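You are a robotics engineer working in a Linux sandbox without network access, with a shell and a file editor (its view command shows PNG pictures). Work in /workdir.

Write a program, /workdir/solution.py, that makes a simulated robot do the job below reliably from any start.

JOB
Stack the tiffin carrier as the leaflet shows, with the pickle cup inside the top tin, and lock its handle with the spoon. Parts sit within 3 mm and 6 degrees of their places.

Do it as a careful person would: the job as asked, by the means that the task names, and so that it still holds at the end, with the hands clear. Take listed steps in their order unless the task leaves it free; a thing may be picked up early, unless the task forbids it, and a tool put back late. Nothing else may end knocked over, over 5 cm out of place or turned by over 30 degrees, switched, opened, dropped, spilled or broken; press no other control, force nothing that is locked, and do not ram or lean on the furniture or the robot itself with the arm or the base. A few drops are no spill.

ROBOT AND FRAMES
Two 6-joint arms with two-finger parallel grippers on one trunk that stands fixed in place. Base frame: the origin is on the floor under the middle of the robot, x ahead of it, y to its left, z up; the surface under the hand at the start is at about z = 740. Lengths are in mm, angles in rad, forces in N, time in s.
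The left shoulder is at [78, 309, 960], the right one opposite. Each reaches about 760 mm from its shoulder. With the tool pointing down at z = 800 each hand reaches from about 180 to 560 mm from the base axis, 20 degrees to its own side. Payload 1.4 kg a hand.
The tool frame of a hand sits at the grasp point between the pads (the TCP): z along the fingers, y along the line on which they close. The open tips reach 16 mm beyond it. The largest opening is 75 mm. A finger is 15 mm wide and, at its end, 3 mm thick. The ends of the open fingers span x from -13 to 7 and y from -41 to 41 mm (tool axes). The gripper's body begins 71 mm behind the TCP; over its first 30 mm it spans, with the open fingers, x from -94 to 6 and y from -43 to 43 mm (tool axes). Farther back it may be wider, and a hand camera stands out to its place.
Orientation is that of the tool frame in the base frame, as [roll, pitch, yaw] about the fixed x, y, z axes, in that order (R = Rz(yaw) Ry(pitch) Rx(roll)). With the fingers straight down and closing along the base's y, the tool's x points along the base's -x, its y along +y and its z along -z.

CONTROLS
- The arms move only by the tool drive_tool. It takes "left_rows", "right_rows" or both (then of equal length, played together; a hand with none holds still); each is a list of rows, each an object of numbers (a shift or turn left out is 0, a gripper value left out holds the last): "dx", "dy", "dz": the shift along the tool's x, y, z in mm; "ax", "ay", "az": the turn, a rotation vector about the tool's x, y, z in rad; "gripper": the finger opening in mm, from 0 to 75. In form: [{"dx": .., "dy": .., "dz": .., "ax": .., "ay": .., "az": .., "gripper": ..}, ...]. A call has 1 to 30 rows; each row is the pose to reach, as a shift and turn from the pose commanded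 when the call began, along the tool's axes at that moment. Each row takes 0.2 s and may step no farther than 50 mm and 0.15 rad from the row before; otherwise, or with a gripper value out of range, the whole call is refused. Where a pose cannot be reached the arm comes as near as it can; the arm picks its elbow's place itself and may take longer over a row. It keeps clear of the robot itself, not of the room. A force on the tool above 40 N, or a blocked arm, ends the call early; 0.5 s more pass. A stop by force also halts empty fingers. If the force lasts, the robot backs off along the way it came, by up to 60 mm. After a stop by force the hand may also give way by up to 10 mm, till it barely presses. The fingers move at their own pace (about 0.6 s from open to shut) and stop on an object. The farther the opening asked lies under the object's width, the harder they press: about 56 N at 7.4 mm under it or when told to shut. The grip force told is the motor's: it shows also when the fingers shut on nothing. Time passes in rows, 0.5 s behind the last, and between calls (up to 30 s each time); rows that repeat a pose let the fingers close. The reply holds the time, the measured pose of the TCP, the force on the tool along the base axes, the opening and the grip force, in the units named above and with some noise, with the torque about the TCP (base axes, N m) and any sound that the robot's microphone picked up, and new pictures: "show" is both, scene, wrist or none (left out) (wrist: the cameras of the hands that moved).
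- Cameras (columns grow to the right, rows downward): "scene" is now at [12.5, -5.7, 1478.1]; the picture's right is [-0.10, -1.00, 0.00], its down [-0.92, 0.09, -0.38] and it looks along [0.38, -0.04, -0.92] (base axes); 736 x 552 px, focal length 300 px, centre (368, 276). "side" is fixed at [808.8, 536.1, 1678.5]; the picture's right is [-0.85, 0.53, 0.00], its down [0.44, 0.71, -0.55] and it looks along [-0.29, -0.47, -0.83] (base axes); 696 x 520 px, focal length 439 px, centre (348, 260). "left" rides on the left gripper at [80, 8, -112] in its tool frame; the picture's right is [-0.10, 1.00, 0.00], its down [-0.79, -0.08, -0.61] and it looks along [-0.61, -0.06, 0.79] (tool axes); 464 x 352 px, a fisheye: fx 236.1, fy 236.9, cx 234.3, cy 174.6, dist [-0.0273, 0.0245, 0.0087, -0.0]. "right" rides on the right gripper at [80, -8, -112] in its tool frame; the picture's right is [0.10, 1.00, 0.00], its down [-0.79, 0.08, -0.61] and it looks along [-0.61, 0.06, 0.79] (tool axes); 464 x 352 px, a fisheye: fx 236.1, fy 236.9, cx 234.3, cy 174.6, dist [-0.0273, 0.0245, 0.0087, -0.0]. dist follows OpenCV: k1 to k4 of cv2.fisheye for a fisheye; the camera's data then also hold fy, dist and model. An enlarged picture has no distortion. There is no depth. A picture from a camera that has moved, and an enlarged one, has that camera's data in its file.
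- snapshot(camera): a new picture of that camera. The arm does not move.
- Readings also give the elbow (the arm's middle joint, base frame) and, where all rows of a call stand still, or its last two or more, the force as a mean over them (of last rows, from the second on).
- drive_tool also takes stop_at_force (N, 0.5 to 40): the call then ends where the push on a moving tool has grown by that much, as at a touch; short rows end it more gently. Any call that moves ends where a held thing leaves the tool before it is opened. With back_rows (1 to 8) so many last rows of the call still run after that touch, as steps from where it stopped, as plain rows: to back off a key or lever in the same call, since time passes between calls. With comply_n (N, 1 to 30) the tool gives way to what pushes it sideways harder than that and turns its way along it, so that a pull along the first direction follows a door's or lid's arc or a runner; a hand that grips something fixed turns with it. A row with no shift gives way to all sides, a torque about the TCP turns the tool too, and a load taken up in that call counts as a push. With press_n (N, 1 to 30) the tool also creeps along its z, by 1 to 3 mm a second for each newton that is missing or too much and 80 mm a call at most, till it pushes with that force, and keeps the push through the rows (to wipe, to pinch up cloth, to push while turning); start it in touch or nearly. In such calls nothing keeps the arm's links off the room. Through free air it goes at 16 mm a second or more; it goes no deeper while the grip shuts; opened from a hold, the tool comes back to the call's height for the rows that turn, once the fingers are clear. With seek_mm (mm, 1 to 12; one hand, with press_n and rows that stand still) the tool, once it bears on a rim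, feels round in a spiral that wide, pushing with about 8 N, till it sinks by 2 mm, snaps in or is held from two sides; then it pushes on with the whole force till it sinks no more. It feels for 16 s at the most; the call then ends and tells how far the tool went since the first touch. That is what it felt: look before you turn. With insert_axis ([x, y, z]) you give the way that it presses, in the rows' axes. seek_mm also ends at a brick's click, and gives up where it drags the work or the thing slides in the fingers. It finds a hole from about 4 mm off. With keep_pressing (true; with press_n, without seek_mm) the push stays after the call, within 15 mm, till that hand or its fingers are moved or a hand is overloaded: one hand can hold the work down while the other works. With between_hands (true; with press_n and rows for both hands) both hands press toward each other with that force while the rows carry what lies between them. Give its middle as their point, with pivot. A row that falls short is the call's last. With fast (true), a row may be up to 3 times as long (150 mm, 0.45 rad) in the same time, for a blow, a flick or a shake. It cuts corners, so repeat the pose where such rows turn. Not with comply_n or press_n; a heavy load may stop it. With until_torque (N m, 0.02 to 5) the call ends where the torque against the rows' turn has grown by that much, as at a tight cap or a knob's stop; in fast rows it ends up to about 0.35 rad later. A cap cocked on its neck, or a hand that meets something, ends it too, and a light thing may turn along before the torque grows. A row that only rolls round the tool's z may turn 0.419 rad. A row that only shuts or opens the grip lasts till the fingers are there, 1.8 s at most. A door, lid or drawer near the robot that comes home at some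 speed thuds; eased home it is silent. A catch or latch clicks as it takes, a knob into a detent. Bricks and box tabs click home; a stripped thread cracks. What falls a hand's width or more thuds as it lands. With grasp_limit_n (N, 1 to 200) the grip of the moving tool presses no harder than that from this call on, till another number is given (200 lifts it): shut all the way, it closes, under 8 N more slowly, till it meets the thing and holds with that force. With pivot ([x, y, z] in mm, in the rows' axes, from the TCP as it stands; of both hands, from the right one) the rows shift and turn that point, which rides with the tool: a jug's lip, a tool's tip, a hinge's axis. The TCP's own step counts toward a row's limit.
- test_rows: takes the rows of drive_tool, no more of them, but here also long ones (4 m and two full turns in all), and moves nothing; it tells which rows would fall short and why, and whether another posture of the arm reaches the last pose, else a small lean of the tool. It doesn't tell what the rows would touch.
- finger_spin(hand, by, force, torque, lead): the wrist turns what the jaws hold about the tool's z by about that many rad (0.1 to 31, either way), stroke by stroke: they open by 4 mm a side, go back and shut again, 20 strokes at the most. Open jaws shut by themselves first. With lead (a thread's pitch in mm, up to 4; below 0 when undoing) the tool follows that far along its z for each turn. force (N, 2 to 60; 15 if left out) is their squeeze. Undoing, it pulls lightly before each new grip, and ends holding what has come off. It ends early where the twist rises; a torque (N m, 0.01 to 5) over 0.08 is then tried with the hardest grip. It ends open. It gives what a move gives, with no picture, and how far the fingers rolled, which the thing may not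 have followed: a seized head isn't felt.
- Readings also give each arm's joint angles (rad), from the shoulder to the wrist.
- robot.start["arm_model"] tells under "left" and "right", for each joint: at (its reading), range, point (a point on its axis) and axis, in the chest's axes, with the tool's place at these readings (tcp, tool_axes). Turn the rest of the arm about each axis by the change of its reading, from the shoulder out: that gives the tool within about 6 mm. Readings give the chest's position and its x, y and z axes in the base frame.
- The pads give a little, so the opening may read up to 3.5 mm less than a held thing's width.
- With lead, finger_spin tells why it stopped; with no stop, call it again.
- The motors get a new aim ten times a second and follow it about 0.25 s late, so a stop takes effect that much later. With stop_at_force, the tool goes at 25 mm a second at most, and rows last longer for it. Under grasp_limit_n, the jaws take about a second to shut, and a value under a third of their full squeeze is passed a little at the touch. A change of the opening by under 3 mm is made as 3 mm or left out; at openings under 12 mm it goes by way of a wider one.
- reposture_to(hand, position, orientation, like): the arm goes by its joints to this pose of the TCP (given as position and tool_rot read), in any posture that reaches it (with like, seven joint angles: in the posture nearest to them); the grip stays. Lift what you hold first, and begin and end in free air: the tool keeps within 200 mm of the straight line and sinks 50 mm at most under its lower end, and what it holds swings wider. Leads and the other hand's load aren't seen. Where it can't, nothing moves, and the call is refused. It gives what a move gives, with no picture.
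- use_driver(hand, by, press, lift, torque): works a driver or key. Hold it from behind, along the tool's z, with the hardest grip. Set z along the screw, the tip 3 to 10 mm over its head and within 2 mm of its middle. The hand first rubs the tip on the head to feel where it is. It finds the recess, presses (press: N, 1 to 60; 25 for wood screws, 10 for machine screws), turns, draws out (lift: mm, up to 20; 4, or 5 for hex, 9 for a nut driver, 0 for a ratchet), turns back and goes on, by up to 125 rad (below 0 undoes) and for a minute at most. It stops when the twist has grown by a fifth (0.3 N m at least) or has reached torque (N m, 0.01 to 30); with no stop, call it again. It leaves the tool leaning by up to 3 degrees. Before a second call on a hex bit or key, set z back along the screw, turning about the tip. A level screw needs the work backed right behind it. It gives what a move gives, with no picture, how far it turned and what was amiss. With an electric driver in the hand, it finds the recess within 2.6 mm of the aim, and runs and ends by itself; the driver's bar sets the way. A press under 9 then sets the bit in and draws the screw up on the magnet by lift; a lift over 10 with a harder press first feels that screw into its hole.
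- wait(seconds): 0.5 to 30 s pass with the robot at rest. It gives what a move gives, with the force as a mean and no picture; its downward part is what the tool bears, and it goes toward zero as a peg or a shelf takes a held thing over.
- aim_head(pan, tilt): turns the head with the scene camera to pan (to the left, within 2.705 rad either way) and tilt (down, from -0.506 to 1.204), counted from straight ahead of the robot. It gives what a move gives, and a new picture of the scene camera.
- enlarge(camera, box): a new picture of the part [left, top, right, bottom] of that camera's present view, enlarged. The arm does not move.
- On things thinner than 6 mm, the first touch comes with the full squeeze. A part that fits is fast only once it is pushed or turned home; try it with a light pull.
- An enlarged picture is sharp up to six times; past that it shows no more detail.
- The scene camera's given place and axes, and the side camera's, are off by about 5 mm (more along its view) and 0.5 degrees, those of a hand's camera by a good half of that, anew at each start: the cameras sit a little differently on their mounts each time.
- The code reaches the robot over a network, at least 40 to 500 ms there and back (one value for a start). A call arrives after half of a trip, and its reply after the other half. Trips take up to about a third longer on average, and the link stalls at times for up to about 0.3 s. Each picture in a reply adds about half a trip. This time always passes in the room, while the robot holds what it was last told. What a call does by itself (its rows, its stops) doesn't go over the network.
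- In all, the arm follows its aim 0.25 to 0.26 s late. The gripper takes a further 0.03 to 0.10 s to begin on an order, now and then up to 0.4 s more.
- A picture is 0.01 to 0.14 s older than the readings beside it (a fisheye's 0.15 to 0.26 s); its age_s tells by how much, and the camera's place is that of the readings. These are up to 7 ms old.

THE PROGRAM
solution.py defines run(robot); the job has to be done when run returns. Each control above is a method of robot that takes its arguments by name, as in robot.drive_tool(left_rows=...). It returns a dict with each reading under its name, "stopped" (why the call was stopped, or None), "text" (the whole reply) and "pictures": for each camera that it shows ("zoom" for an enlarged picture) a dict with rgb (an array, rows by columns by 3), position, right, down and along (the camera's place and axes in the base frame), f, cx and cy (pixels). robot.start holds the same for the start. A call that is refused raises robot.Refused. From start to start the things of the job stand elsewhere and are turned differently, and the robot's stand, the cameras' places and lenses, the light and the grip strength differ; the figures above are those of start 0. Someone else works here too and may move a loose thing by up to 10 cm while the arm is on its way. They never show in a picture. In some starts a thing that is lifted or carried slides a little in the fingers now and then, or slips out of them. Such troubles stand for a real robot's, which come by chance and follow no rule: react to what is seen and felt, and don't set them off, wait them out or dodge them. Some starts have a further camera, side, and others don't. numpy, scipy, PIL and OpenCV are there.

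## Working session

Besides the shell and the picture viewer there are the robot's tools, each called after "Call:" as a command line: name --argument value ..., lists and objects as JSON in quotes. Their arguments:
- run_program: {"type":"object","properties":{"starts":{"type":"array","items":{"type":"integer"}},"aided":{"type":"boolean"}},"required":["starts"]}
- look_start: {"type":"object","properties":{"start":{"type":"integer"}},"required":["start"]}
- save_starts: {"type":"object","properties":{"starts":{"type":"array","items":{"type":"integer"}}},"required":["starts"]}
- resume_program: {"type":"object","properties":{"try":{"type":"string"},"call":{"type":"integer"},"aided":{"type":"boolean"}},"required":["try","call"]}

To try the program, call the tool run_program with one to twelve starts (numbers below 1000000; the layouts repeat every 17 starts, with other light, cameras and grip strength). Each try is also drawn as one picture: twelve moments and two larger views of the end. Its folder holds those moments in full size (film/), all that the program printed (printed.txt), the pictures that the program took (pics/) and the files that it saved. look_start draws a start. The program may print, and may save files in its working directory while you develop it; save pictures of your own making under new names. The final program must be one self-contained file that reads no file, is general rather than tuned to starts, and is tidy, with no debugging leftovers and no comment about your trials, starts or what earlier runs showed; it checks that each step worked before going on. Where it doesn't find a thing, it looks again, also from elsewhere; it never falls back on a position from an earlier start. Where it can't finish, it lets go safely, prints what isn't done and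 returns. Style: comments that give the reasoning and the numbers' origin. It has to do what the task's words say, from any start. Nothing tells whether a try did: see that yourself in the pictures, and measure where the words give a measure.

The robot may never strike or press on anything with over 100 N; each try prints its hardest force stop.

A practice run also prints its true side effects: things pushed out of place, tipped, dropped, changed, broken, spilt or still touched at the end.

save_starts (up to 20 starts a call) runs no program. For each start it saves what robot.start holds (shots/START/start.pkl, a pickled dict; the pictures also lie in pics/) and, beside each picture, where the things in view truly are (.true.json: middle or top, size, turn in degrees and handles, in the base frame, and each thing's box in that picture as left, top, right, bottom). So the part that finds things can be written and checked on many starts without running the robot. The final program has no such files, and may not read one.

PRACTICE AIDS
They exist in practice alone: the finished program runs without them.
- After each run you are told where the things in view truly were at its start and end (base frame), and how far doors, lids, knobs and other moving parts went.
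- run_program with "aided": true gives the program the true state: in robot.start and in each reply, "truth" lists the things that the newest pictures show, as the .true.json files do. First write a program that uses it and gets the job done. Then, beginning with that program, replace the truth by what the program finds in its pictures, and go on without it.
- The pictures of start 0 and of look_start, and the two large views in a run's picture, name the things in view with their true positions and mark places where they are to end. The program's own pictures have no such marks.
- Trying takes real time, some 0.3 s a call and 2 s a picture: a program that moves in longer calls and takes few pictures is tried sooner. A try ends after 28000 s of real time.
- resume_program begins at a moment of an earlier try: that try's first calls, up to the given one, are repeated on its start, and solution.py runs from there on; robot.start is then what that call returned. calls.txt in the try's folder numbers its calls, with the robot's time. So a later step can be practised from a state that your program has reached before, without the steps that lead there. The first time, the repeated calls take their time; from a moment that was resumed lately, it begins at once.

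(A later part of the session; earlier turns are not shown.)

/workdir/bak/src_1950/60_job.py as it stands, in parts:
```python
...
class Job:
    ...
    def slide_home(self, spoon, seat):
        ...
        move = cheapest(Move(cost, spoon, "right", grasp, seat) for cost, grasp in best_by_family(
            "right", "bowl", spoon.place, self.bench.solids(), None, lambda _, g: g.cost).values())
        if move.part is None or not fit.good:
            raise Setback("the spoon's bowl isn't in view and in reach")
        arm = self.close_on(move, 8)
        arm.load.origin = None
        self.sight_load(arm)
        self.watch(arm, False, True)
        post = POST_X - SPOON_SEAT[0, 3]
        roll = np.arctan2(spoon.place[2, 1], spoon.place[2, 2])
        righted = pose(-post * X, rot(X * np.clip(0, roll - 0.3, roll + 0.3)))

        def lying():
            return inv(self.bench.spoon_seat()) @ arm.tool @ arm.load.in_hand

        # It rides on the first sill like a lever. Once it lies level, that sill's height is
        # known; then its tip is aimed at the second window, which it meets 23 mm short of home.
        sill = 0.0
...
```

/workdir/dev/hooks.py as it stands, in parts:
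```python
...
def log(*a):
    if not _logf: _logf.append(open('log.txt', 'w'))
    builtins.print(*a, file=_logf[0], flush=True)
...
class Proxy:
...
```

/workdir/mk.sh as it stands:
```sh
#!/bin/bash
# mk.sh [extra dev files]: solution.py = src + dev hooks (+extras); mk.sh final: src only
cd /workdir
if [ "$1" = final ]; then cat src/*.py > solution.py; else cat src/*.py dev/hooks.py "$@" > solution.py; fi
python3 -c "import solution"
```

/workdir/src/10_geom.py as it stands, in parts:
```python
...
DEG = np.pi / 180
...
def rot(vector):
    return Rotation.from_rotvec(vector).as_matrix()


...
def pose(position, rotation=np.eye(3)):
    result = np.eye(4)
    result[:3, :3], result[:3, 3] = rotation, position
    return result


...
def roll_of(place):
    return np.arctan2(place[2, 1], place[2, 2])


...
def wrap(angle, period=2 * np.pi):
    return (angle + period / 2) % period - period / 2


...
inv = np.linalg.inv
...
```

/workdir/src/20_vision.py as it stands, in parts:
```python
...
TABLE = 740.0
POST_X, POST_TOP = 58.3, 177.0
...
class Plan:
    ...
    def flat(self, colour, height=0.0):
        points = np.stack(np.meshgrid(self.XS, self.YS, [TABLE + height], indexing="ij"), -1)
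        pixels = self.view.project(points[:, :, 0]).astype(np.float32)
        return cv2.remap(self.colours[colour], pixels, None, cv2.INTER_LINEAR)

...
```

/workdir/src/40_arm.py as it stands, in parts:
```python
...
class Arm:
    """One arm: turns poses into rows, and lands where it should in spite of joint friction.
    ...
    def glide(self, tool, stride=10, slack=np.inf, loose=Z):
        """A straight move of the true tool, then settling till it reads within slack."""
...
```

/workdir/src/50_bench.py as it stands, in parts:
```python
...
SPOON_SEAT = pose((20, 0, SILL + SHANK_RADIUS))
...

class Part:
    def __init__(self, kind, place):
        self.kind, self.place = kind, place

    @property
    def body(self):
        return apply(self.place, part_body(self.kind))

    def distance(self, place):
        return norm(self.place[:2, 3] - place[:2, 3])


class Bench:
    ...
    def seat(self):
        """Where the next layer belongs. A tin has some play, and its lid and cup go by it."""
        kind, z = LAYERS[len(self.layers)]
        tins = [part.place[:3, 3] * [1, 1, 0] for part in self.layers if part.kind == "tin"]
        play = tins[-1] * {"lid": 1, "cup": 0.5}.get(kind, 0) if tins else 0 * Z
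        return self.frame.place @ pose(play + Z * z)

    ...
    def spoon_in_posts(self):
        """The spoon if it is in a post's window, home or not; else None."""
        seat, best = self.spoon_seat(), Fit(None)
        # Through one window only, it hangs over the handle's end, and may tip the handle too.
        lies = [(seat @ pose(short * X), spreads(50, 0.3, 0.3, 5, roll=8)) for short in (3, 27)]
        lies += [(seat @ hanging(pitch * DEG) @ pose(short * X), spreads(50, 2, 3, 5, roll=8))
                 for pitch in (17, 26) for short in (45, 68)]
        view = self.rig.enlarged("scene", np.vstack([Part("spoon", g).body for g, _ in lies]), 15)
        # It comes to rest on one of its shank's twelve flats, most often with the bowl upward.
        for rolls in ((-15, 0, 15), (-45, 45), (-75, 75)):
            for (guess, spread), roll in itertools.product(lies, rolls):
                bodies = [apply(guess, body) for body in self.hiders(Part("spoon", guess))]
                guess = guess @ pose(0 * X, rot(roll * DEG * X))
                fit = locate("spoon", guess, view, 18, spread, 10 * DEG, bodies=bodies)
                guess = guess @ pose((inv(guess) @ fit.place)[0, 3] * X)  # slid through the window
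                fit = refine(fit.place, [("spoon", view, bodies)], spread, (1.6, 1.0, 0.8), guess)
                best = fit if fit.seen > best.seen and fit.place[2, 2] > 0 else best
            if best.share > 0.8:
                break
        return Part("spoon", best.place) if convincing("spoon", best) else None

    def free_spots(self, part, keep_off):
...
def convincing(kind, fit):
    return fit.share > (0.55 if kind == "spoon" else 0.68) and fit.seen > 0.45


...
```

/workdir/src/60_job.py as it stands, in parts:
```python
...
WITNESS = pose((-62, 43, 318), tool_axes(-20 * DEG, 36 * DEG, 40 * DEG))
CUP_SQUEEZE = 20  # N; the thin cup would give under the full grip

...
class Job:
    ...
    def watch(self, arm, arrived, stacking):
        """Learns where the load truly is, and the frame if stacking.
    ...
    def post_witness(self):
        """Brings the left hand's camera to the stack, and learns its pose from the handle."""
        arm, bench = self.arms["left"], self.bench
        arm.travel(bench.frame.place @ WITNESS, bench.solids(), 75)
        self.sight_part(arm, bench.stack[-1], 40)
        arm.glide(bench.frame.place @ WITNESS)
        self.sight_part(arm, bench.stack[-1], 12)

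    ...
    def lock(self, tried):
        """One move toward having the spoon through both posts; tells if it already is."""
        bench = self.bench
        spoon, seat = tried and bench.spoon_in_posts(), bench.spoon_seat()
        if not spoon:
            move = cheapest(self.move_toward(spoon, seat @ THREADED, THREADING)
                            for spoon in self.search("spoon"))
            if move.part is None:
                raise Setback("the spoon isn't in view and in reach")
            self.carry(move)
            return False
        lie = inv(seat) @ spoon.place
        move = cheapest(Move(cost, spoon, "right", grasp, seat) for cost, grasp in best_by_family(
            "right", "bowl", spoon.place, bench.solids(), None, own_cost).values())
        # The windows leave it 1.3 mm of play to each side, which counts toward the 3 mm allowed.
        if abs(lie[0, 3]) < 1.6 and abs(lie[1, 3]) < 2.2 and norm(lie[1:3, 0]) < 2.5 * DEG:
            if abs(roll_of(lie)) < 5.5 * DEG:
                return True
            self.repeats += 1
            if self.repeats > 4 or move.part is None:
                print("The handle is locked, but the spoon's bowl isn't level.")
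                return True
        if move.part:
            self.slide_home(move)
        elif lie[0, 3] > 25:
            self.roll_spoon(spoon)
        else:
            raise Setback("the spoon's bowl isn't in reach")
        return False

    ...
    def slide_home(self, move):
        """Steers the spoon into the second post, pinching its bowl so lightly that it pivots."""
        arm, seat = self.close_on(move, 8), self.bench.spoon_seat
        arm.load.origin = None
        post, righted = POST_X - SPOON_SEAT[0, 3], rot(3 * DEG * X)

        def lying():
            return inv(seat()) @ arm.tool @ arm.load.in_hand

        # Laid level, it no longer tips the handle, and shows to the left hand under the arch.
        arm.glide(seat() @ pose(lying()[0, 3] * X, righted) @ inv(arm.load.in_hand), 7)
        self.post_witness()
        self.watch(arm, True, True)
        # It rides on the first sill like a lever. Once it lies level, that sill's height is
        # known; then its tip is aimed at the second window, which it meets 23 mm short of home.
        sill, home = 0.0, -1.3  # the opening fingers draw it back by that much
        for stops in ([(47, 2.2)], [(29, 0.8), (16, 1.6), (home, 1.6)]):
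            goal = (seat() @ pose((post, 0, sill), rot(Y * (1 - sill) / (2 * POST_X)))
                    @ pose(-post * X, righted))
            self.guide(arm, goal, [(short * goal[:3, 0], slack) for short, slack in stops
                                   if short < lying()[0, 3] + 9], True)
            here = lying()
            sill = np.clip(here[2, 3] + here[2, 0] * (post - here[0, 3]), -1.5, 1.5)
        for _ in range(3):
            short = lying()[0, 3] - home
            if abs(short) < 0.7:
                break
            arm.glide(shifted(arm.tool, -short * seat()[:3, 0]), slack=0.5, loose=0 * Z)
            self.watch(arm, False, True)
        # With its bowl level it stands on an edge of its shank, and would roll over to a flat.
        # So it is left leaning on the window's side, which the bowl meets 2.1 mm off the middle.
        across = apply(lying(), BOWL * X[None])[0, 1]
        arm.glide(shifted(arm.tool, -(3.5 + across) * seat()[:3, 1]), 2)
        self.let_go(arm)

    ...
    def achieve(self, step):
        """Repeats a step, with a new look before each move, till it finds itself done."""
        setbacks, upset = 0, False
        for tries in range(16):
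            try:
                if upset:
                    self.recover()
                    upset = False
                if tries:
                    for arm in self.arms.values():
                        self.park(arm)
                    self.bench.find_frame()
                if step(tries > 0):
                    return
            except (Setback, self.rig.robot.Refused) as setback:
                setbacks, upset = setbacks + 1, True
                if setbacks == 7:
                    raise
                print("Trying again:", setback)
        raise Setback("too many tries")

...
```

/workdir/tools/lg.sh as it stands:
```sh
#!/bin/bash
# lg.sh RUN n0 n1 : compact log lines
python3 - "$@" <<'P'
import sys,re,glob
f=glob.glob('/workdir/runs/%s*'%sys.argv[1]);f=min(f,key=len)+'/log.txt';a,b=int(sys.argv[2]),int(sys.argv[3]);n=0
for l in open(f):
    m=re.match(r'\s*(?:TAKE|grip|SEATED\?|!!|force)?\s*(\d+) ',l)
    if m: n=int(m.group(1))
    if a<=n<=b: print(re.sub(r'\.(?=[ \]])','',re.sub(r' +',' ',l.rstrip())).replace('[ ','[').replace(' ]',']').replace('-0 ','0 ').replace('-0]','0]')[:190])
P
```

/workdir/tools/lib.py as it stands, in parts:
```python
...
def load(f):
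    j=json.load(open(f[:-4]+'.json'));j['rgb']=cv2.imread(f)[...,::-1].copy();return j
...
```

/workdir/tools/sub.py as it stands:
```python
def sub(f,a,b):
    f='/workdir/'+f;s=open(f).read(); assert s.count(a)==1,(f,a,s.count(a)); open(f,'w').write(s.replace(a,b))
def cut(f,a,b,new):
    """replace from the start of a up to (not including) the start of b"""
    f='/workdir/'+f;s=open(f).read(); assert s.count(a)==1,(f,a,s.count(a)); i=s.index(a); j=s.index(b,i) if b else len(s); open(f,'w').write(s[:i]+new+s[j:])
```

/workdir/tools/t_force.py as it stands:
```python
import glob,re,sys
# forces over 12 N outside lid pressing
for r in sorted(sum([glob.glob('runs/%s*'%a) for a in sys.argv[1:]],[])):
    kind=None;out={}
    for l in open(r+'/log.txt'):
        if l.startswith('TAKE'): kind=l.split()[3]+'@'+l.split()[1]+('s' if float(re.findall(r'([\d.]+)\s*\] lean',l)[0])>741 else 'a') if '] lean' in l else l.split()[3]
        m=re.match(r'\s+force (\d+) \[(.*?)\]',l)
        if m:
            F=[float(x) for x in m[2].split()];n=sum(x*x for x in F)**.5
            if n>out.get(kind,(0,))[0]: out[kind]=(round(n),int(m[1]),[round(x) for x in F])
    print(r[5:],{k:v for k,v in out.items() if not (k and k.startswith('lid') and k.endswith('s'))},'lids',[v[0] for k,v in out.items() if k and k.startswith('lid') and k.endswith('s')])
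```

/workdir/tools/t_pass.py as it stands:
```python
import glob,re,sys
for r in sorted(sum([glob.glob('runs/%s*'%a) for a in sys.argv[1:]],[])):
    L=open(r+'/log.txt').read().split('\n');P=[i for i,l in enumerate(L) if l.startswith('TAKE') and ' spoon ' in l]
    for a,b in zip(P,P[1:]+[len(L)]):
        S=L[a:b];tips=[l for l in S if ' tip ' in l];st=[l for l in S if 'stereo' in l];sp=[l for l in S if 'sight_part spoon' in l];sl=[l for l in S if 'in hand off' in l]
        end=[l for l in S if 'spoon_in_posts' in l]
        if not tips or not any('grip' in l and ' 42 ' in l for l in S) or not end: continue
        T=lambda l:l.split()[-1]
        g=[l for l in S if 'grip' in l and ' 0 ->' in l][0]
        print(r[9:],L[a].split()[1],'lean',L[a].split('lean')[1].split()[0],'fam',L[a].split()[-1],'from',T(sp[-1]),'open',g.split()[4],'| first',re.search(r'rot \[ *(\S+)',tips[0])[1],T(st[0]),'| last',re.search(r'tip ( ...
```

```bash
cd /workdir && python3 - <<'E'
exec(open('tools/sub.py').read())
sub('src/50_bench.py','''        return Part("spoon", best.place) if convincing("spoon", best) else None
''','''        return Part("spoon", settled(best.place)) if convincing("spoon", best) else None
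''')
sub('src/50_bench.py','''class Part:
''','''def settled(place):
    """The pose of the spoon in the posts, with its roll put right.

    The bowl's underside adds to its outline, so the head reads the roll a little high. The shank
    lies on one of its twelve flats, unless it is level and leans on the windows' sides.
    """
    roll = 0.88 * roll_of(place) - DEG
    off_flat = wrap(roll - 15 * DEG, 30 * DEG)
    if abs(off_flat) < 2.5 * DEG or abs(place[2, 0]) > 5 * DEG:
        roll -= off_flat
    return place @ pose(0 * X, rot((roll - roll_of(place)) * X))


class Part:
''')
sub('src/50_bench.py','''        # It comes to rest on one of its shank's twelve flats, most often with the bowl upward.
        for rolls in ((-15, 0, 15), (-45, 45), (-75, 75)):
''','''        for rolls in ((-15, 0, 15), (-45, 45), (-75, 75)):  # the likeliest first
''')
sub('src/60_job.py','''            if abs(roll_of(lie)) < 5.5 * DEG:''','''            if abs(roll_of(lie)) < 4.4 * DEG:''')
sub('src/60_job.py','''self.repeats > 4 or''','''self.repeats > 7 or''')
sub('src/60_job.py','''        post, righted = POST_X - SPOON_SEAT[0, 3], rot(3 * DEG * X)
''','''        post = POST_X - SPOON_SEAT[0, 3]
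''')
sub('src/60_job.py','''        arm.glide(seat() @ pose(lying()[0, 3] * X, righted) @ inv(arm.load.in_hand), 7)
        self.post_witness()
        self.watch(arm, True, True)
''','''        arm.glide(seat() @ pose(lying()[0, 3] * X, LEANING) @ inv(arm.load.in_hand), 7)
        self.post_witness()
        self.watch(arm, True, True)
        rolled = rot(roll_of(lying()) * X)  # kept as it is: between the fingers it shows poorly
''')
sub('src/60_job.py','''pose(-post * X, righted))''','''pose(-post * X, rolled))''')
sub('src/60_job.py','''        # With its bowl level it stands on an edge of its shank, and would roll over to a flat.
        # So it is left leaning on the window's side, which the bowl meets 2.1 mm off the middle.
''','''        # The shank meets the windows' sides when the bowl is 2.1 mm off the middle.
''')
sub('src/60_job.py','''CUP_SQUEEZE =''','''# With its bowl level the spoon stands on an edge of its shank, and would roll 15 degrees to a
# flat. So it is left just short of level, leaning on the windows' sides.
LEANING = rot(2.7 * DEG * X)
CUP_SQUEEZE =''')
sub('src/60_job.py','for tries in range(16):','for tries in range(20):')
E
tools/lg.sh 040_start39 88 112 | cut -c1-170; tools/lg.sh 040_start39 155 172 | cut -c1-170; tools/lg.sh 040_start50 172 192 | cut -c1-170
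```

```text
 90 sight_part handle 0.80/0.80 [364.3 60.9 740.2] t0.2 y81 d[-0.5 0.4 0.2] r[0 0.2 0] F[-2 -3 -1] T 363 59 740 y81 t0
 94 sight_part handle 0.84/0.84 [365.3 60.3 740.4] t0.3 y81 d[0.4 -0.1 0.4] r[0 -0.3 0] F[0 2 0] T 363 59 740 y81 t0
 grip 95 0 -> 16.9 shift [3.3 -11.9 -6.9] skew [-1 1.2 -4.8] sag [1.3 -4.8 -2.3 -0.6 -1.4 -1.5] F [-1.2 -0.7 -0.3]
 97 sight_load handle 0.85/0.65 [364.2 59 767.1] t2.0 y81 d[0.2 -0.1 0.3] r[0 1.1 -0.1] F[0 1 -2] T 362 58 767 y81 t1
 in hand off [-0.7 -0.1 0] [0.2 1.1 0]
 !! 98 stopped in row 12 (right hand): the held thing left the tool; the commanded pose is now the measured one ['stopped in row 12 (right hand): the held thing left the 
98 Trying again: the right arm was stopped: stopped in row 12 (right hand): the held thing left the tool; the commanded pose is now the measured one
 grip 99 38 -> 38.2 shift [0.3 -1 -0.6] skew [-0.1 0.1 -0.4] sag [0.7 -2.4 -1.2 -0.3 -0.7 -0.7] F [0.4 -0.4 -0.1]
 reposture 101 [480.7 -105.7 870.4] [481.4, -105.5, 868.9] None
 103 examine frame 0.92/0.68 [524 109.1 740.2] t0.1 y-101 d[0 0 0.1] r[0 0 0] F[2 -2 1] T 522 108 740 y-101 t0
 104 examine tin 0.19/0.19 [516.3 112.3 730.3] t4.4 y-104 d[-7.7 3.2 -15] r[3 -3.3 -3.4] F[2 -2 1] T 587 333 740 y153 t0
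 105 examine tin 0.10/0.10 [525.2 114.1 759.6] t6.9 y-107 d[1.2 4.9 -7.6] r[6.9 0.4 -6.1] F[2 -2 1] T 587 333 740 y153 t0
 107 examine handle 0.88/0.88 [442.6 -89.8 740] t0.0 y79 d[-1.4 -1.8 0] r[0 0 -0.9] F[2 -2 1] T 441 -91 740 y79 t0
TAKE 107 t=168 handle right [442.6 -89.8 740] -> [570 -250 740] lean 20 cost 2.3 across
 109 sight_part handle 0.82/0.82 [445.6 -81.4 744.7] t1.4 y84 d[3 8.4 4.7] r[-0.4 -1.4 5.1] F[-2 -1 0] T 441 -91 740 y79 t0
 156 sight_part frame 0.79/0.79 [524 108.8 740] t0.1 y-101 d[0.1 -0.3 -0.3] r[0 0 0.1] F[0 0 0] T 522 108 740 y-101 t0
 grip 157 0 -> 2.9 shift [0.3 -1.1 5.2] skew [0 -2.3 -0.4] sag [7.3 -2.1 -17.1 9.2 2.6 0.6] F [0.3 -0.4 -0.1]
 159 sight_load frame 0.83/0.72 [515.4 112.5 779.6] t1.7 y-100 d[0.6 0.4 -0.2] r[0.2 -0.2 0.8] F[5 -1 -3] T 515 110 778 y-101 t2
 in hand off [-0.6 0.5 -0.1] [-0.6 -0.2 -0.6]
 161 sight_load frame 0.80/0.70 [401.8 5.1 773.7] t1.7 y-91 d[0.7 0.2 -5.4] r[0.1 -0.3 -0.1] F[2 0 -2] T 401 -1 776 y-91 t0
 in hand off [1.4 0.7 5] [-0.6 -0.5 -0.5]
 162 watch frame 0.93/0.77 [403 0.3 775.7] t0.4 y-91 d[1.2 -4.8 2] r[-0.9 -1 -0.1] F[2 0 -2] T 401 -1 776 y-91 t0
 !! 163 stopped in row 7 (left hand): the held thing left the tool; the commanded pose is now the measured one ['stopped in row 7 (left hand): the held thing left the too
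163 Trying again: the left arm was stopped: stopped in row 7 (left hand): the held thing left the tool; the commanded pose is now the measured one
 grip 164 24 -> 24.1 shift [-1.3 -3 4.2] skew [-0.8 -2.4 -0.3] sag [3.6 -1 -8.6 4.6 1.3 0.3] F [0.3 -1 1]
 reposture 166 [407.8 61.1 959.9] [406.5, 60.4, 957.1] None
 168 examine frame 0.03/0.02 [511.1 105.2 740.3] t0.1 y-87 d[-12.8 -3.9 0] r[0 0 14.2] F[1 0 0] T 382 7 740 y-76 t0
 170 examine frame 0.30/0.23 [622.5 353.4 740] t0.2 y-50 d[1.5 0.4 0] r[-0.2 -0.1 -49.7] F[1 0 0] T 382 7 740 y-76 t0
 171 examine frame 0.24/0.18 [724.3 -97.2 740] t0.1 y57 d[1.3 -0.2 0] r[0 -0.1 56.5] F[1 0 0] T 382 7 740 y-76 t0
 172 examine frame 0.92/0.71 [384 8.3 740] t0.2 y-76 d[0 0.3 0] r[-0.2 0.1 -76.2] F[1 0 0] T 382 7 740 y-76 t0
 173 sight_part tin 0.97/0.89 [494.3 394.1 741.7] t0.2 y-82 d[-0.1 1.4 1.7] r[0.2 -0.1 -0.2] F[3 0 -2] T 496 388 740 y99 t0
 175 sight_part tin 0.96/0.89 [494.5 392.8 740.1] t0.0 y-82 d[0.1 0.1 0.1] r[0 0 -0.1] F[4 0 -3] T 496 388 740 y99 t0
 179 sight_part tin 0.97/0.80 [494.4 391.9 740] t0.1 y-82 d[0 -0.8 0] r[0.1 0.1 -0.3] F[0 0 0] T 496 388 740 y99 t0
 grip 180 0 -> 2.7 shift [-3.1 2.4 0.4] skew [-3 -2.5 -0.4] sag [0.4 -0.8 -1.7 -1.2 1.7 -0.5] F [-1.4 0.3 -0.1]
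181 Trying again: the tin has slipped out
 grip 182 22 -> 22.4 shift [-3.1 2.4 0.4] skew [-3 -2.5 -0.4] sag [0.4 -0.8 -1.7 -1.2 1.7 -0.5] F [0 0.3 -2]
 185 examine frame 0.91/0.66 [370.8 -0.1 739.8] t0.2 y-90 d[-0.2 0.1 0] r[0 0.1 0] F[2 1 -1] T 371 -5 740 y90 t0
 186 examine tin 0.52/0.52 [359.7 -4.1 770.4] t3.6 y-89 d[-11.2 -4 -20.8] r[-3.1 1.7 1.4] F[2 1 -1] T 372 -6 745 y-90 t0
 187 examine tin 0.12/0.12 [351.9 -12 809.7] t8.7 y-81 d[-19 -11.9 -3.5] r[-8.5 1.4 9.2] F[2 1 -1] T 372 -6 745 y-90 t0
 189 examine tin 0.86/0.86 [489.3 388.9 739.9] t0.0 y-86 d[0.3 -0.1 -0.1] r[0 0 -85.8] F[2 1 -1] T 491 384 740 y95 t0
TAKE 189 t=325 tin left [489.3 388.9 739.9] -> [370.9 -0.1 791.2] lean 40 cost 3.9 [1.4 -1]
 191 sight_part tin 0.97/0.97 [489.5 391.8 737.9] t3.3 y-85 d[0.2 2.8 -2] r[2.8 1.9 0.7] F[-3 1 0] T 491 384 740 y95 t0
```

```bash
cd /workdir && cat > exp/e30.py <<'E'

# practice: drop a lid, the cup and the spoon once each, to exercise the recovery
_play = Arm.play
DROPS = []
def _dropping(s, aims, opening=None, **o):
    if not DROPS:
        g = np.random.default_rng(int(abs(sum(s.rig.lenses['scene']['position'])) * 100))
        DROPS.append(dict(cup=int(g.integers(4, 13)), lid=int(g.integers(4, 16)), spoon=int(g.integers(4, 20))))
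        log('DROPS', DROPS)
    L = s.load
    if L and opening is None and L.kind in DROPS[0] and L.origin is not None:
        n = DROPS[0][L.kind] - getattr(L, 'rows', 0)
        L.rows = getattr(L, 'rows', 0) + len(aims)
        if n <= len(aims):
            del DROPS[0][L.kind]
            _play(s, aims[:max(n, 1)]); at = (s.tool @ L.in_hand)[:3, 3]
            _play(s, [s.aim] * 4, L.grasp.opening); _play(s, [s.aim] * 4, 0)
            log('DROPPED', Proxy.n, L.kind, at)
            return 'practice drop of %s from %.0f' % (L.kind, at[2] - TABLE)
    return _play(s, aims, opening, **o)
Arm.play = _dropping
E
./mk.sh exp/e30.py
```

```text
(no output)
```

Call:
run_program --starts '[68,69,70,71,72,73,74,75,76,77,78,79]' --aided true

```text
start 68: the program ran to its end; ended at 1542 s after 811 calls; force stops 0; side effects: none; picture: runs/041_start68/film.png
truly, at the start (base frame, mm): tiffin frame middle [605.0, 5.0, 829.0], turned -32.0 degrees; tiffin tin middle [590.0, 187.0, 764.0], turned -99.0 degrees; tin lid middle [439.0, 205.0, 750.0], turned -80.0 degrees; tiffin tin middle [725.0, -180.0, 764.0], turned -38.0 degrees; tin lid middle [436.0, -238.0, 750.0], turned -95.0 degrees; tiffin tin middle [599.0, 427.0, 764.0], turned 172.0 degrees; tin lid middle [520.0, -423.0, 750.0], turned 80.0 degrees; pickle cup middle [429.0, 440.0, 752.0], turned -163.0 degrees; carrying handle middle [434.0, -26.0, 763.0], turned -111.0 degrees; locking spoon middle [313.0, 73.0, 761.0], turned -101.0 degrees; spoon rest middle [315.0, 78.0, 752.0], turned -101.0 degrees
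truly, at the end (base frame, mm): tiffin frame middle [414.0, -6.0, 829.0], turned -91.0 degrees; tiffin tin middle [416.0, -5.0, 862.0], turned 89.0 degrees; tin lid middle [415.0, -6.0, 878.0], turned -61.0 degrees; tiffin tin middle [415.0, -5.0, 815.0], turned 89.0 degrees; tin lid middle [416.0, -5.0, 832.0], turned -166.0 degrees; tiffin tin middle [415.0, -6.0, 769.0], turned 89.0 degrees; tin lid middle [415.0, -7.0, 785.0], turned 89.0 degrees; pickle cup middle [416.0, -6.0, 854.0], turned 115.0 degrees; carrying handle middle [414.0, -6.0, 911.0], turned -91.0 degrees; locking spoon middle [317.0, -97.0, 744.0], turned -91.0 degrees
136 Trying again: the lid isn't where it was
157 Trying again: the left arm was stopped: practice drop of lid from 27
378 Trying again: the left arm was stopped: practice drop of cup from 49
578 Trying again: the right arm was stopped: practice drop of spoon from 136
618 Trying again: the fingers don't get round the spoon
658 Trying again: the fingers don't get round the spoon
699 Trying again: the fingers don't get round the spoon
727 Trying again: the spoon isn't where it was
768 Trying again: the fingers don't get round the spoon
811 Not done, as the fingers don't get round the spoon. Still to go on: spoon.
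han@25 fra@53 tin@91 ok lid@133 lid@143 lid@165 ok tin@204 ok lid@253 ok tin@294 tin@321 ok cup@363 cup@385 NO cup@436 ok lid@468 ok han@511 ok spo@561 spo@585 spo@624 spo@664 spo@705 spo@733 spo@774 cpu 178

start 69: the program ran to its end; ended at 1586 s after 843 calls; force stops 0; side effects: none; picture: runs/041_start69/film.png
truly, at the start (base frame, mm): tiffin frame middle [471.0, 62.0, 829.0], turned 19.0 degrees; tiffin tin middle [494.0, 285.0, 764.0], turned -44.0 degrees; tin lid middle [318.0, 217.0, 750.0], turned -90.0 degrees; tiffin tin middle [563.0, -114.0, 764.0], turned -89.0 degrees; tin lid middle [279.0, -187.0, 750.0], turned -120.0 degrees; tiffin tin middle [476.0, 460.0, 764.0], turned -176.0 degrees; tin lid middle [561.0, -388.0, 750.0], turned -158.0 degrees; pickle cup middle [251.0, 406.0, 752.0], turned 146.0 degrees; carrying handle middle [336.0, 70.0, 763.0], turned -99.0 degrees; locking spoon middle [207.0, 123.0, 761.0], turned -98.0 degrees; spoon rest middle [208.0, 129.0, 752.0], turned -98.0 degrees
truly, at the end (base frame, mm): tiffin frame middle [372.0, 1.0, 829.0], turned 87.0 degrees; tiffin tin middle [374.0, 1.0, 815.0], turned -93.0 degrees; tin lid middle [373.0, 0.0, 878.0], turned -53.0 degrees; tiffin tin middle [373.0, 0.0, 862.0], turned -93.0 degrees; tin lid middle [374.0, 1.0, 785.0], turned 139.0 degrees; tiffin tin middle [373.0, 0.0, 769.0], turned 88.0 degrees; tin lid middle [374.0, 1.0, 832.0], turned -61.0 degrees; pickle cup middle [374.0, 0.0, 854.0], turned -64.0 degrees; carrying handle middle [373.0, 0.0, 911.0], turned 88.0 degrees; locking spoon middle [270.0, 87.0, 744.0], turned -102.0 degrees; spoon rest middle [208.0, 128.0, 752.0], turned -98.0 degrees
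160 Trying again: the left arm was stopped: practice drop of lid from 27
353 Trying again: the left arm was stopped: practice drop of cup from 38
581 Trying again: the right arm was stopped: practice drop of spoon from 179
626 Trying again: the fingers don't get round the spoon
675 Trying again: the fingers don't get round the spoon
719 Trying again: the fingers don't get round the spoon
761 Trying again: the fingers don't get round the spoon
802 Trying again: the fingers don't get round the spoon
843 Not done, as the fingers don't get round the spoon. Still to go on: spoon.
han@25 fra@58 tin@97 ok lid@147 lid@168 ok tin@205 ok lid@248 ok tin@285 ok cup@334 cup@360 NO cup@399 NO cup@449 ok lid@480 ok han@520 ok spo@565 spo@588 spo@632 spo@681 spo@725 spo@767 spo@808 cpu 203

start 70: the program ran to its end; ended at 1115 s after 627 calls; force stops 0; side effects: none; picture: runs/041_start70/film.png
truly, at the start (base frame, mm): tiffin frame middle [471.0, 187.0, 829.0], turned 94.0 degrees; tiffin tin middle [488.0, 340.0, 764.0], turned -166.0 degrees; tin lid middle [285.0, 404.0, 750.0], turned -176.0 degrees; tiffin tin middle [490.0, -44.0, 764.0], turned 91.0 degrees; tin lid middle [317.0, -123.0, 750.0], turned 77.0 degrees; tiffin tin middle [351.0, 601.0, 764.0], turned -117.0 degrees; tin lid middle [477.0, -307.0, 750.0], turned -64.0 degrees; pickle cup middle [479.0, 509.0, 752.0], turned -89.0 degrees; carrying handle middle [334.0, 115.0, 763.0], turned -89.0 degrees; locking spoon middle [262.0, 136.0, 761.0], turned -90.0 degrees; spoon rest middle [262.0, 141.0, 752.0], turned -90.0 degrees
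truly, at the end (base frame, mm): tiffin frame middle [373.0, 9.0, 829.0], turned 89.0 degrees; tiffin tin middle [374.0, 9.0, 815.0], turned 89.0 degrees; tin lid middle [375.0, 9.0, 878.0], turned -176.0 degrees; tiffin tin middle [374.0, 10.0, 862.0], turned 89.0 degrees; tin lid middle [374.0, 8.0, 832.0], turned 36.0 degrees; tiffin tin middle [373.0, 10.0, 769.0], turned 89.0 degrees; tin lid middle [373.0, 10.0, 785.0], turned -64.0 degrees; pickle cup middle [375.0, 10.0, 854.0], turned 103.0 degrees; carrying handle middle [372.0, 10.0, 911.0], turned -91.0 degrees; locking spoon middle [260.0, 99.0, 762.0], turned -95.0 degrees; spoon rest middle [262.0, 141.0, 752.0], turned -90.0 degrees
181 Trying again: the left arm was stopped: practice drop of lid from 28
372 Trying again: the left arm was stopped: practice drop of cup from 29
562 Trying again: the right arm was stopped: practice drop of spoon from 82
574 Trying again: the spoon isn't where it was
585 Trying again: the spoon isn't where it was
596 Trying again: the spoon isn't where it was
609 Trying again: the spoon isn't where it was
617 Trying again: the spoon isn't where it was
627 Not done, as the spoon isn't where it was. Still to go on: spoon.
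tin@24 han@50 fra@83 tin@115 ok lid@164 lid@189 ok tin@229 ok lid@275 ok tin@315 ok cup@353 cup@379 NO cup@424 ok lid@450 ok han@492 ok spo@545 spo@569 spo@580 spo@591 spo@602 spo@615 spo@623 cpu 182

start 71: the program ran to its end; ended at 1215 s after 663 calls; force stops 0; side effects: none; picture: runs/041_start71/film.png
truly, at the start (base frame, mm): tiffin frame middle [517.0, 80.0, 829.0], turned 7.0 degrees; tiffin tin middle [523.0, 293.0, 764.0], turned -115.0 degrees; tin lid middle [345.0, 227.0, 750.0], turned 165.0 degrees; tiffin tin middle [655.0, -92.0, 764.0], turned 170.0 degrees; tin lid middle [423.0, -92.0, 750.0], turned 45.0 degrees; tiffin tin middle [466.0, 494.0, 764.0], turned 69.0 degrees; tin lid middle [422.0, -283.0, 750.0], turned 75.0 degrees; pickle cup middle [293.0, 452.0, 752.0], turned -162.0 degrees; carrying handle middle [335.0, 70.0, 763.0], turned -90.0 degrees; locking spoon middle [244.0, 38.0, 761.0], turned -95.0 degrees; spoon rest middle [245.0, 43.0, 752.0], turned -95.0 degrees
truly, at the end (base frame, mm): tiffin frame middle [370.0, -2.0, 829.0], turned 86.0 degrees; tiffin tin middle [371.0, -2.0, 862.0], turned 86.0 degrees; tin lid middle [370.0, -2.0, 878.0], turned -169.0 degrees; tiffin tin middle [369.0, -3.0, 769.0], turned -94.0 degrees; tin lid middle [371.0, -3.0, 832.0], turned 2.0 degrees; tiffin tin middle [371.0, -3.0, 815.0], turned -94.0 degrees; tin lid middle [370.0, -3.0, 785.0], turned 121.0 degrees; pickle cup middle [370.0, -3.0, 854.0], turned -6.0 degrees; carrying handle middle [371.0, -3.0, 911.0], turned -94.0 degrees; locking spoon middle [235.0, -33.0, 757.0], turned -100.0 degrees
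79 Trying again: the left arm was stopped: practice drop of lid from 19
404 Trying again: the left arm was stopped: practice drop of cup from 70
603 Trying again: the right arm was stopped: practice drop of spoon from 170
615 Trying again: the spoon isn't where it was
623 Trying again: the spoon isn't where it was
631 Trying again: the spoon isn't where it was
639 Trying again: the spoon isn't where it was
653 Trying again: the spoon isn't where it was
663 Not done, as the spoon isn't where it was. Still to go on: spoon.
han@25 lid@57 lid@87 fra@121 tin@160 ok lid@216 ok tin@255 ok lid@302 ok tin@346 ok cup@387 cup@411 NO cup@448 ok lid@478 ok han@516 ok spo@584 spo@610 spo@621 spo@629 spo@637 spo@645 spo@659 cpu 170

start 72: the program ran to its end; ended at 2057 s after 1102 calls; force stops 0; side effects: none; picture: runs/041_start72/film.png
truly, at the start (base frame, mm): tiffin frame middle [403.0, -30.0, 829.0], turned -91.0 degrees; tiffin tin middle [526.0, 140.0, 764.0], turned -22.0 degrees; tin lid middle [299.0, 211.0, 750.0], turned 63.0 degrees; tiffin tin middle [464.0, -195.0, 764.0], turned 39.0 degrees; tin lid middle [240.0, -286.0, 750.0], turned -7.0 degrees; tiffin tin middle [422.0, 417.0, 764.0], turned -93.0 degrees; tin lid middle [437.0, -481.0, 750.0], turned 137.0 degrees; pickle cup middle [516.0, 279.0, 752.0], turned -77.0 degrees; carrying handle middle [274.0, -59.0, 763.0], turned -86.0 degrees; locking spoon middle [198.0, -99.0, 761.0], turned -88.0 degrees; spoon rest middle [198.0, -94.0, 752.0], turned -88.0 degrees
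truly, at the end (base frame, mm): tiffin frame middle [343.0, 1.0, 829.0], turned -101.0 degrees; tiffin tin middle [344.0, 0.0, 862.0], turned -101.0 degrees; tin lid middle [343.0, 0.0, 878.0], turned 93.0 degrees; tiffin tin middle [344.0, 2.0, 815.0], turned 79.0 degrees; tin lid middle [344.0, 1.0, 832.0], turned -19.0 degrees; tiffin tin middle [342.0, 2.0, 769.0], turned 79.0 degrees; tin lid middle [342.0, 2.0, 785.0], turned 148.0 degrees; pickle cup middle [344.0, 1.0, 854.0], turned -148.0 degrees; carrying handle middle [343.0, 2.0, 911.0], turned -101.0 degrees; locking spoon middle [338.0, -17.0, 896.0], turned -101.0 degrees
37 Trying again: the fingers don't get round the handle
71 Trying again: the frame isn't where it was
189 Trying again: the tin doesn't line up with its place
280 Trying again: the tin doesn't line up with its place
360 Trying again: the right arm was stopped: practice drop of lid from 99
541 Trying again: the left arm was stopped: practice drop of cup from 49
703 Trying again: the right arm was stopped: practice drop of spoon from 49
846 Trying again: the spoon isn't seen in the hand
872 Trying again: the spoon isn't seen in the hand
han@22 han@44 fra@68 fra@78 tin@108 NO tin@156 NO tin@202 tin@246 NO tin@293 ok lid@343 lid@368 ok tin@406 ok lid@443 ok tin@482 ok cup@521 cup@551 NO cup@584 ok lid@610 ok han@648 ok spo@690 spo@710 spo@778 spo@853 spo@879 spo@939 spo@967 spo@994 spo@1024 spo@1066 cpu 214

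start 73: the program ran to its end; ended at 1242 s after 637 calls; force stops 0; side effects: none; picture: runs/041_start73/film.png
truly, at the start (base frame, mm): tiffin frame middle [522.0, 108.0, 829.0], turned -101.0 degrees; tiffin tin middle [587.0, 333.0, 764.0], turned 153.0 degrees; tin lid middle [420.0, 285.0, 750.0], turned -90.0 degrees; tiffin tin middle [684.0, -93.0, 764.0], turned 90.0 degrees; tin lid middle [485.0, -57.0, 750.0], turned -151.0 degrees; tiffin tin middle [566.0, 505.0, 764.0], turned -86.0 degrees; tin lid middle [401.0, -255.0, 750.0], turned 44.0 degrees; pickle cup middle [317.0, 375.0, 752.0], turned 167.0 degrees; carrying handle middle [392.0, 121.0, 763.0], turned 81.0 degrees; locking spoon middle [292.0, 59.0, 761.0], turned -93.0 degrees; spoon rest middle [293.0, 64.0, 752.0], turned -93.0 degrees
truly, at the end (base frame, mm): tiffin frame middle [402.0, 1.0, 829.0], turned -93.0 degrees; tiffin tin middle [403.0, 1.0, 815.0], turned 88.0 degrees; tin lid middle [403.0, -1.0, 878.0], turned -83.0 degrees; tiffin tin middle [403.0, 0.0, 862.0], turned 87.0 degrees; tin lid middle [402.0, 0.0, 832.0], turned -114.0 degrees; tiffin tin middle [403.0, 1.0, 769.0], turned 87.0 degrees; tin lid middle [402.0, 1.0, 785.0], turned 92.0 degrees; pickle cup middle [403.0, 1.0, 854.0], turned 111.0 degrees; carrying handle middle [403.0, 0.0, 911.0], turned 87.0 degrees; locking spoon middle [292.0, 46.0, 771.0], turned -94.0 degrees
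42 Trying again: the right arm was stopped: practice drop of lid from 25
52 Trying again: the lid isn't where it was
435 Trying again: the left arm was stopped: practice drop of cup from 39
586 Trying again: the right arm was stopped: practice drop of spoon from 34
595 Trying again: the spoon isn't where it was
603 Trying again: the spoon isn't where it was
611 Trying again: the spoon isn't where it was
619 Trying again: the spoon isn't where it was
627 Trying again: the spoon isn't where it was
637 Not done, as the spoon isn't where it was. Still to go on: spoon.
lid@22 lid@50 lid@59 han@92 fra@125 tin@163 ok lid@216 ok tin@252 ok lid@300 ok tin@344 tin@374 ok cup@417 cup@442 ok lid@488 ok han@527 ok spo@572 spo@593 spo@601 spo@609 spo@617 spo@625 spo@633 cpu 187

start 74: the program ran to its end; ended at 1189 s after 654 calls; force stops 0; side effects: none; picture: runs/041_start74/film.png
truly, at the start (base frame, mm): tiffin frame middle [423.0, -32.0, 829.0], turned 78.0 degrees; tiffin tin middle [474.0, 192.0, 764.0], turned -100.0 degrees; tin lid middle [333.0, 181.0, 750.0], turned -94.0 degrees; tiffin tin middle [544.0, -266.0, 764.0], turned 83.0 degrees; tin lid middle [401.0, -226.0, 750.0], turned -80.0 degrees; tiffin tin middle [432.0, 379.0, 764.0], turned -48.0 degrees; tin lid middle [348.0, -405.0, 750.0], turned -61.0 degrees; pickle cup middle [570.0, -124.0, 752.0], turned 121.0 degrees; carrying handle middle [295.0, -47.0, 763.0], turned -98.0 degrees; locking spoon middle [196.0, 1.0, 761.0], turned -105.0 degrees; spoon rest middle [198.0, 6.0, 752.0], turned -105.0 degrees
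truly, at the end (base frame, mm): tiffin frame middle [410.0, 1.0, 829.0], turned 90.0 degrees; tiffin tin middle [411.0, 0.0, 769.0], turned 90.0 degrees; tin lid middle [333.0, 181.0, 750.0], turned -94.0 degrees; tiffin tin middle [411.0, 0.0, 862.0], turned 89.0 degrees; tin lid middle [412.0, 0.0, 785.0], turned -57.0 degrees; tiffin tin middle [411.0, 0.0, 815.0], turned -90.0 degrees; tin lid middle [411.0, 0.0, 832.0], turned -101.0 degrees; pickle cup middle [527.0, -129.0, 762.0], turned 92.0 degrees; carrying handle middle [284.0, 336.0, 763.0], turned -150.0 degrees; locking spoon middle [196.0, 1.0, 761.0], turned -105.0 degrees
207 Trying again: the right arm was stopped: practice drop of lid from 84
421 Trying again: the right arm was stopped: practice drop of cup from 58
464 Trying again: no cup is in view and in reach
502 Trying again: no cup is in view and in reach
540 Trying again: no cup is in view and in reach
578 Trying again: no cup is in view and in reach
616 Trying again: no cup is in view and in reach
654 Not done, as no cup is in view and in reach. Still to go on: cup, lid, handle, spoon.
han@38 fra@79 tin@119 tin@151 ok lid@191 lid@219 ok tin@263 ok lid@307 ok tin@353 ok cup@406 cpu 180

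start 75: the program ran to its end; ended at 1217 s after 714 calls; force stops 0; side effects: none; picture: runs/041_start75/film.png
truly, at the start (base frame, mm): tiffin frame middle [567.0, 101.0, 829.0], turned -84.0 degrees; tiffin tin middle [529.0, 279.0, 764.0], turned -52.0 degrees; tin lid middle [334.0, 223.0, 750.0], turned -98.0 degrees; tiffin tin middle [556.0, -68.0, 764.0], turned 23.0 degrees; tin lid middle [313.0, -231.0, 750.0], turned -114.0 degrees; tiffin tin middle [514.0, 496.0, 764.0], turned 77.0 degrees; tin lid middle [554.0, -297.0, 750.0], turned 24.0 degrees; pickle cup middle [311.0, 400.0, 752.0], turned 30.0 degrees; carrying handle middle [413.0, 97.0, 763.0], turned -178.0 degrees; locking spoon middle [293.0, 0.0, 761.0], turned -80.0 degrees; spoon rest middle [293.0, 5.0, 752.0], turned -80.0 degrees
truly, at the end (base frame, mm): tiffin frame middle [410.0, -1.0, 829.0], turned -93.0 degrees; tiffin tin middle [411.0, -1.0, 862.0], turned -93.0 degrees; tin lid middle [411.0, -2.0, 878.0], turned 159.0 degrees; tiffin tin middle [411.0, 0.0, 769.0], turned 87.0 degrees; tin lid middle [411.0, 0.0, 785.0], turned -143.0 degrees; tiffin tin middle [410.0, -1.0, 815.0], turned -92.0 degrees; tin lid middle [411.0, -1.0, 832.0], turned 31.0 degrees; pickle cup middle [411.0, -2.0, 854.0], turned -152.0 degrees; carrying handle middle [410.0, 1.0, 911.0], turned 87.0 degrees; locking spoon middle [408.0, -19.0, 896.0], turned -93.0 degrees
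166 Trying again: the right arm was stopped: practice drop of lid from 103
358 Trying again: the left arm was stopped: practice drop of cup from 31
538 Trying again: the right arm was stopped: practice drop of spoon from 48
han@22 fra@57 tin@97 ok lid@149 lid@174 ok tin@218 ok lid@262 ok tin@304 ok cup@342 cup@365 NO cup@402 ok lid@431 ok han@475 ok spo@525 spo@545 spo@626 spo@677 cpu 140

start 76: the program ran to its end; ended at 914 s after 601 calls; force stops 0; side effects: spoon rest is still touched; picture: runs/041_start76/film.png
truly, at the start (base frame, mm): tiffin frame middle [434.0, 162.0, 829.0], turned 177.0 degrees; tiffin tin middle [532.0, 370.0, 764.0], turned -74.0 degrees; tin lid middle [354.0, 348.0, 750.0], turned 49.0 degrees; tiffin tin middle [540.0, -25.0, 764.0], turned 90.0 degrees; tin lid middle [305.0, 3.0, 750.0], turned -83.0 degrees; tiffin tin middle [513.0, 593.0, 764.0], turned 115.0 degrees; tin lid middle [466.0, -208.0, 750.0], turned 125.0 degrees; pickle cup middle [342.0, 532.0, 752.0], turned -148.0 degrees; carrying handle middle [285.0, 165.0, 763.0], turned -116.0 degrees; locking spoon middle [181.0, 210.0, 761.0], turned -90.0 degrees; spoon rest middle [181.0, 215.0, 752.0], turned -90.0 degrees
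truly, at the end (base frame, mm): tiffin frame middle [345.0, 0.0, 829.0], turned -95.0 degrees; tiffin tin middle [346.0, -1.0, 769.0], turned 85.0 degrees; tin lid middle [346.0, -1.0, 878.0], turned -86.0 degrees; tiffin tin middle [346.0, 0.0, 862.0], turned 85.0 degrees; tin lid middle [347.0, 1.0, 832.0], turned -141.0 degrees; tiffin tin middle [346.0, 1.0, 815.0], turned -95.0 degrees; tin lid middle [346.0, -1.0, 785.0], turned 110.0 degrees; pickle cup middle [346.0, 0.0, 854.0], turned 21.0 degrees; carrying handle middle [344.0, -1.0, 911.0], turned -95.0 degrees; locking spoon middle [180.0, 207.0, 761.0], turned -91.0 degrees; spoon rest middle [181.0, 212.0, 752.0], turned -91.0 degrees
58 Trying again: the right arm was stopped: practice drop of lid from 30
375 Trying again: the left arm was stopped: practice drop of cup from 29
593 Trying again: the right arm was stopped: out of reach
594 Trying again: the right arm was stopped: out of reach
595 Trying again: the right arm was stopped: out of reach
596 Trying again: the right arm was stopped: out of reach
597 Trying again: the right arm was stopped: out of reach
598 Trying again: the right arm was stopped: out of reach
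601 Not done, as the right arm was stopped: out of reach. Still to go on: spoon.
lid@42 lid@70 fra@98 tin@131 ok lid@179 ok tin@221 ok lid@277 ok tin@317 ok cup@356 cup@389 NO cup@427 ok lid@467 ok han@513 ok spo@580 cpu 125

start 77: the program ran to its end; ended at 1076 s after 623 calls; force stops 0; side effects: none; picture: runs/041_start77/film.png
truly, at the start (base frame, mm): tiffin frame middle [399.0, 119.0, 829.0], turned -96.0 degrees; tiffin tin middle [462.0, 293.0, 764.0], turned -53.0 degrees; tin lid middle [234.0, 314.0, 750.0], turned 11.0 degrees; tiffin tin middle [645.0, 57.0, 764.0], turned -18.0 degrees; tin lid middle [341.0, -62.0, 750.0], turned -128.0 degrees; tiffin tin middle [416.0, 520.0, 764.0], turned -148.0 degrees; tin lid middle [633.0, -159.0, 750.0], turned 180.0 degrees; pickle cup middle [253.0, 439.0, 752.0], turned 28.0 degrees; carrying handle middle [281.0, 127.0, 763.0], turned -90.0 degrees; locking spoon middle [209.0, 99.0, 761.0], turned -94.0 degrees; spoon rest middle [210.0, 104.0, 752.0], turned -94.0 degrees; leaflet middle [686.0, 453.0, 873.0], turned -93.0 degrees
truly, at the end (base frame, mm): tiffin frame middle [346.0, -28.0, 829.0], turned -98.0 degrees; tiffin tin middle [346.0, -29.0, 815.0], turned -98.0 degrees; tin lid middle [346.0, -30.0, 832.0], turned -177.0 degrees; tiffin tin middle [347.0, -29.0, 862.0], turned -98.0 degrees; tin lid middle [347.0, -28.0, 785.0], turned -48.0 degrees; tiffin tin middle [347.0, -28.0, 769.0], turned 82.0 degrees; tin lid middle [633.0, -159.0, 750.0], turned 180.0 degrees; pickle cup middle [354.0, -6.0, 854.0], turned 125.0 degrees; carrying handle middle [281.0, 127.0, 763.0], turned -90.0 degrees; locking spoon middle [209.0, 99.0, 761.0],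 turned -94.0 degrees; spoon rest middle [210.0, 104.0, 752.0], turned -94.0 degrees
26 Trying again: the lid isn't where it was
49 Trying again: the right arm was stopped: practice drop of lid from 27
326 Trying again: the left arm was stopped: practice drop of cup from 62
448 Trying again: no cup is in view and in reach
483 Trying again: no cup is in view and in reach
518 Trying again: no cup is in view and in reach
553 Trying again: no cup is in view and in reach
588 Trying again: no cup is in view and in reach
623 Not done, as no cup is in view and in reach. Still to go on: cup, lid, handle, spoon.
lid@23 lid@33 lid@57 fra@81 tin@116 ok lid@159 ok tin@195 ok lid@235 ok tin@274 ok cup@311 cup@350 cpu 108

start 78: the program ran to its end; ended at 897 s after 512 calls; force stops 0; side effects: none; picture: runs/041_start78/film.png
truly, at the start (base frame, mm): tiffin frame middle [404.0, 7.0, 829.0], turned -95.0 degrees; tiffin tin middle [520.0, 186.0, 764.0], turned -118.0 degrees; tin lid middle [312.0, 173.0, 750.0], turned -92.0 degrees; tiffin tin middle [586.0, -75.0, 764.0], turned 104.0 degrees; tin lid middle [340.0, -147.0, 750.0], turned -79.0 degrees; tiffin tin middle [366.0, 466.0, 764.0], turned -42.0 degrees; tin lid middle [364.0, -316.0, 750.0], turned 48.0 degrees; pickle cup middle [316.0, 278.0, 752.0], turned -176.0 degrees; carrying handle middle [285.0, 20.0, 763.0], turned -90.0 degrees; locking spoon middle [194.0, -52.0, 761.0], turned -75.0 degrees; spoon rest middle [193.0, -47.0, 752.0], turned -75.0 degrees
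truly, at the end (base frame, mm): tiffin frame middle [364.0, -3.0, 829.0], turned -91.0 degrees; tiffin tin middle [365.0, -4.0, 815.0], turned 89.0 degrees; tin lid middle [365.0, -5.0, 785.0], turned 5.0 degrees; tiffin tin middle [365.0, -3.0, 862.0], turned 89.0 degrees; tin lid middle [365.0, -2.0, 878.0], turned -100.0 degrees; tiffin tin middle [364.0, -4.0, 769.0], turned -92.0 degrees; tin lid middle [365.0, -3.0, 832.0], turned -147.0 degrees; pickle cup middle [366.0, -3.0, 854.0], turned 155.0 degrees; carrying handle middle [364.0, -4.0, 912.0], turned -91.0 degrees; locking spoon middle [194.0, -52.0, 761.0], turned -75.0 degrees
148 Trying again: the right arm was stopped: practice drop of lid from 93
357 Trying again: the left arm was stopped: practice drop of cup from 28
491 Trying again: the robot's plate is in the way
497 Trying again: the spoon isn't in view and in reach
500 Trying again: the spoon isn't in view and in reach
503 Trying again: the spoon isn't in view and in reach
506 Trying again: the spoon isn't in view and in reach
509 Trying again: the spoon isn't in view and in reach
512 Not done, as the spoon isn't in view and in reach. Still to go on: spoon.
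han@22 fra@60 tin@96 ok lid@135 lid@157 ok tin@197 ok lid@238 ok tin@276 tin@310 ok cup@344 cup@364 ok lid@399 ok han@437 ok spo@487 cpu 192

start 79: the program ran to its end; ended at 1403 s after 755 calls; force stops 0; side effects: none; picture: runs/041_start79/film.png
truly, at the start (base frame, mm): tiffin frame middle [523.0, 144.0, 829.0], turned -121.0 degrees; tiffin tin middle [447.0, 353.0, 764.0], turned -94.0 degrees; tin lid middle [301.0, 364.0, 750.0], turned -106.0 degrees; tiffin tin middle [549.0, -73.0, 764.0], turned 84.0 degrees; tin lid middle [377.0, -53.0, 750.0], turned -103.0 degrees; tiffin tin middle [535.0, 531.0, 764.0], turned 146.0 degrees; tin lid middle [395.0, -218.0, 750.0], turned 8.0 degrees; pickle cup middle [344.0, 506.0, 752.0], turned -25.0 degrees; carrying handle middle [353.0, 175.0, 763.0], turned -80.0 degrees; locking spoon middle [257.0, 147.0, 761.0], turned -96.0 degrees; spoon rest middle [258.0, 153.0, 752.0], turned -96.0 degrees
truly, at the end (base frame, mm): tiffin frame middle [366.0, -5.0, 829.0], turned -95.0 degrees; tiffin tin middle [368.0, -4.0, 769.0], turned 85.0 degrees; tin lid middle [368.0, -6.0, 878.0], turned -100.0 degrees; tiffin tin middle [367.0, -5.0, 815.0], turned 85.0 degrees; tin lid middle [367.0, -4.0, 832.0], turned 12.0 degrees; tiffin tin middle [367.0, -5.0, 862.0], turned 85.0 degrees; tin lid middle [368.0, -4.0, 785.0], turned -66.0 degrees; pickle cup middle [367.0, -5.0, 854.0], turned 144.0 degrees; carrying handle middle [367.0, -4.0, 911.0], turned -96.0 degrees; locking spoon middle [364.0, -24.0, 899.0], turned -95.0 degrees; spoon rest middle [258.0, 153.0, 752.0], turned -96.0 degrees
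40 Trying again: the right arm was stopped: practice drop of lid from 20
354 Trying again: the left arm was stopped: practice drop of cup from 44
549 Trying again: the right arm was stopped: practice drop of spoon from 167
752 Trying again: the spoon isn't where it was
lid@26 lid@48 fra@75 tin@111 ok lid@150 ok tin@191 tin@221 ok lid@264 ok tin@302 ok cup@337 cup@361 NO cup@398 ok lid@445 ok han@483 ok spo@531 spo@556 spo@619 spo@676 spo@714 spo@750 cpu 171
```

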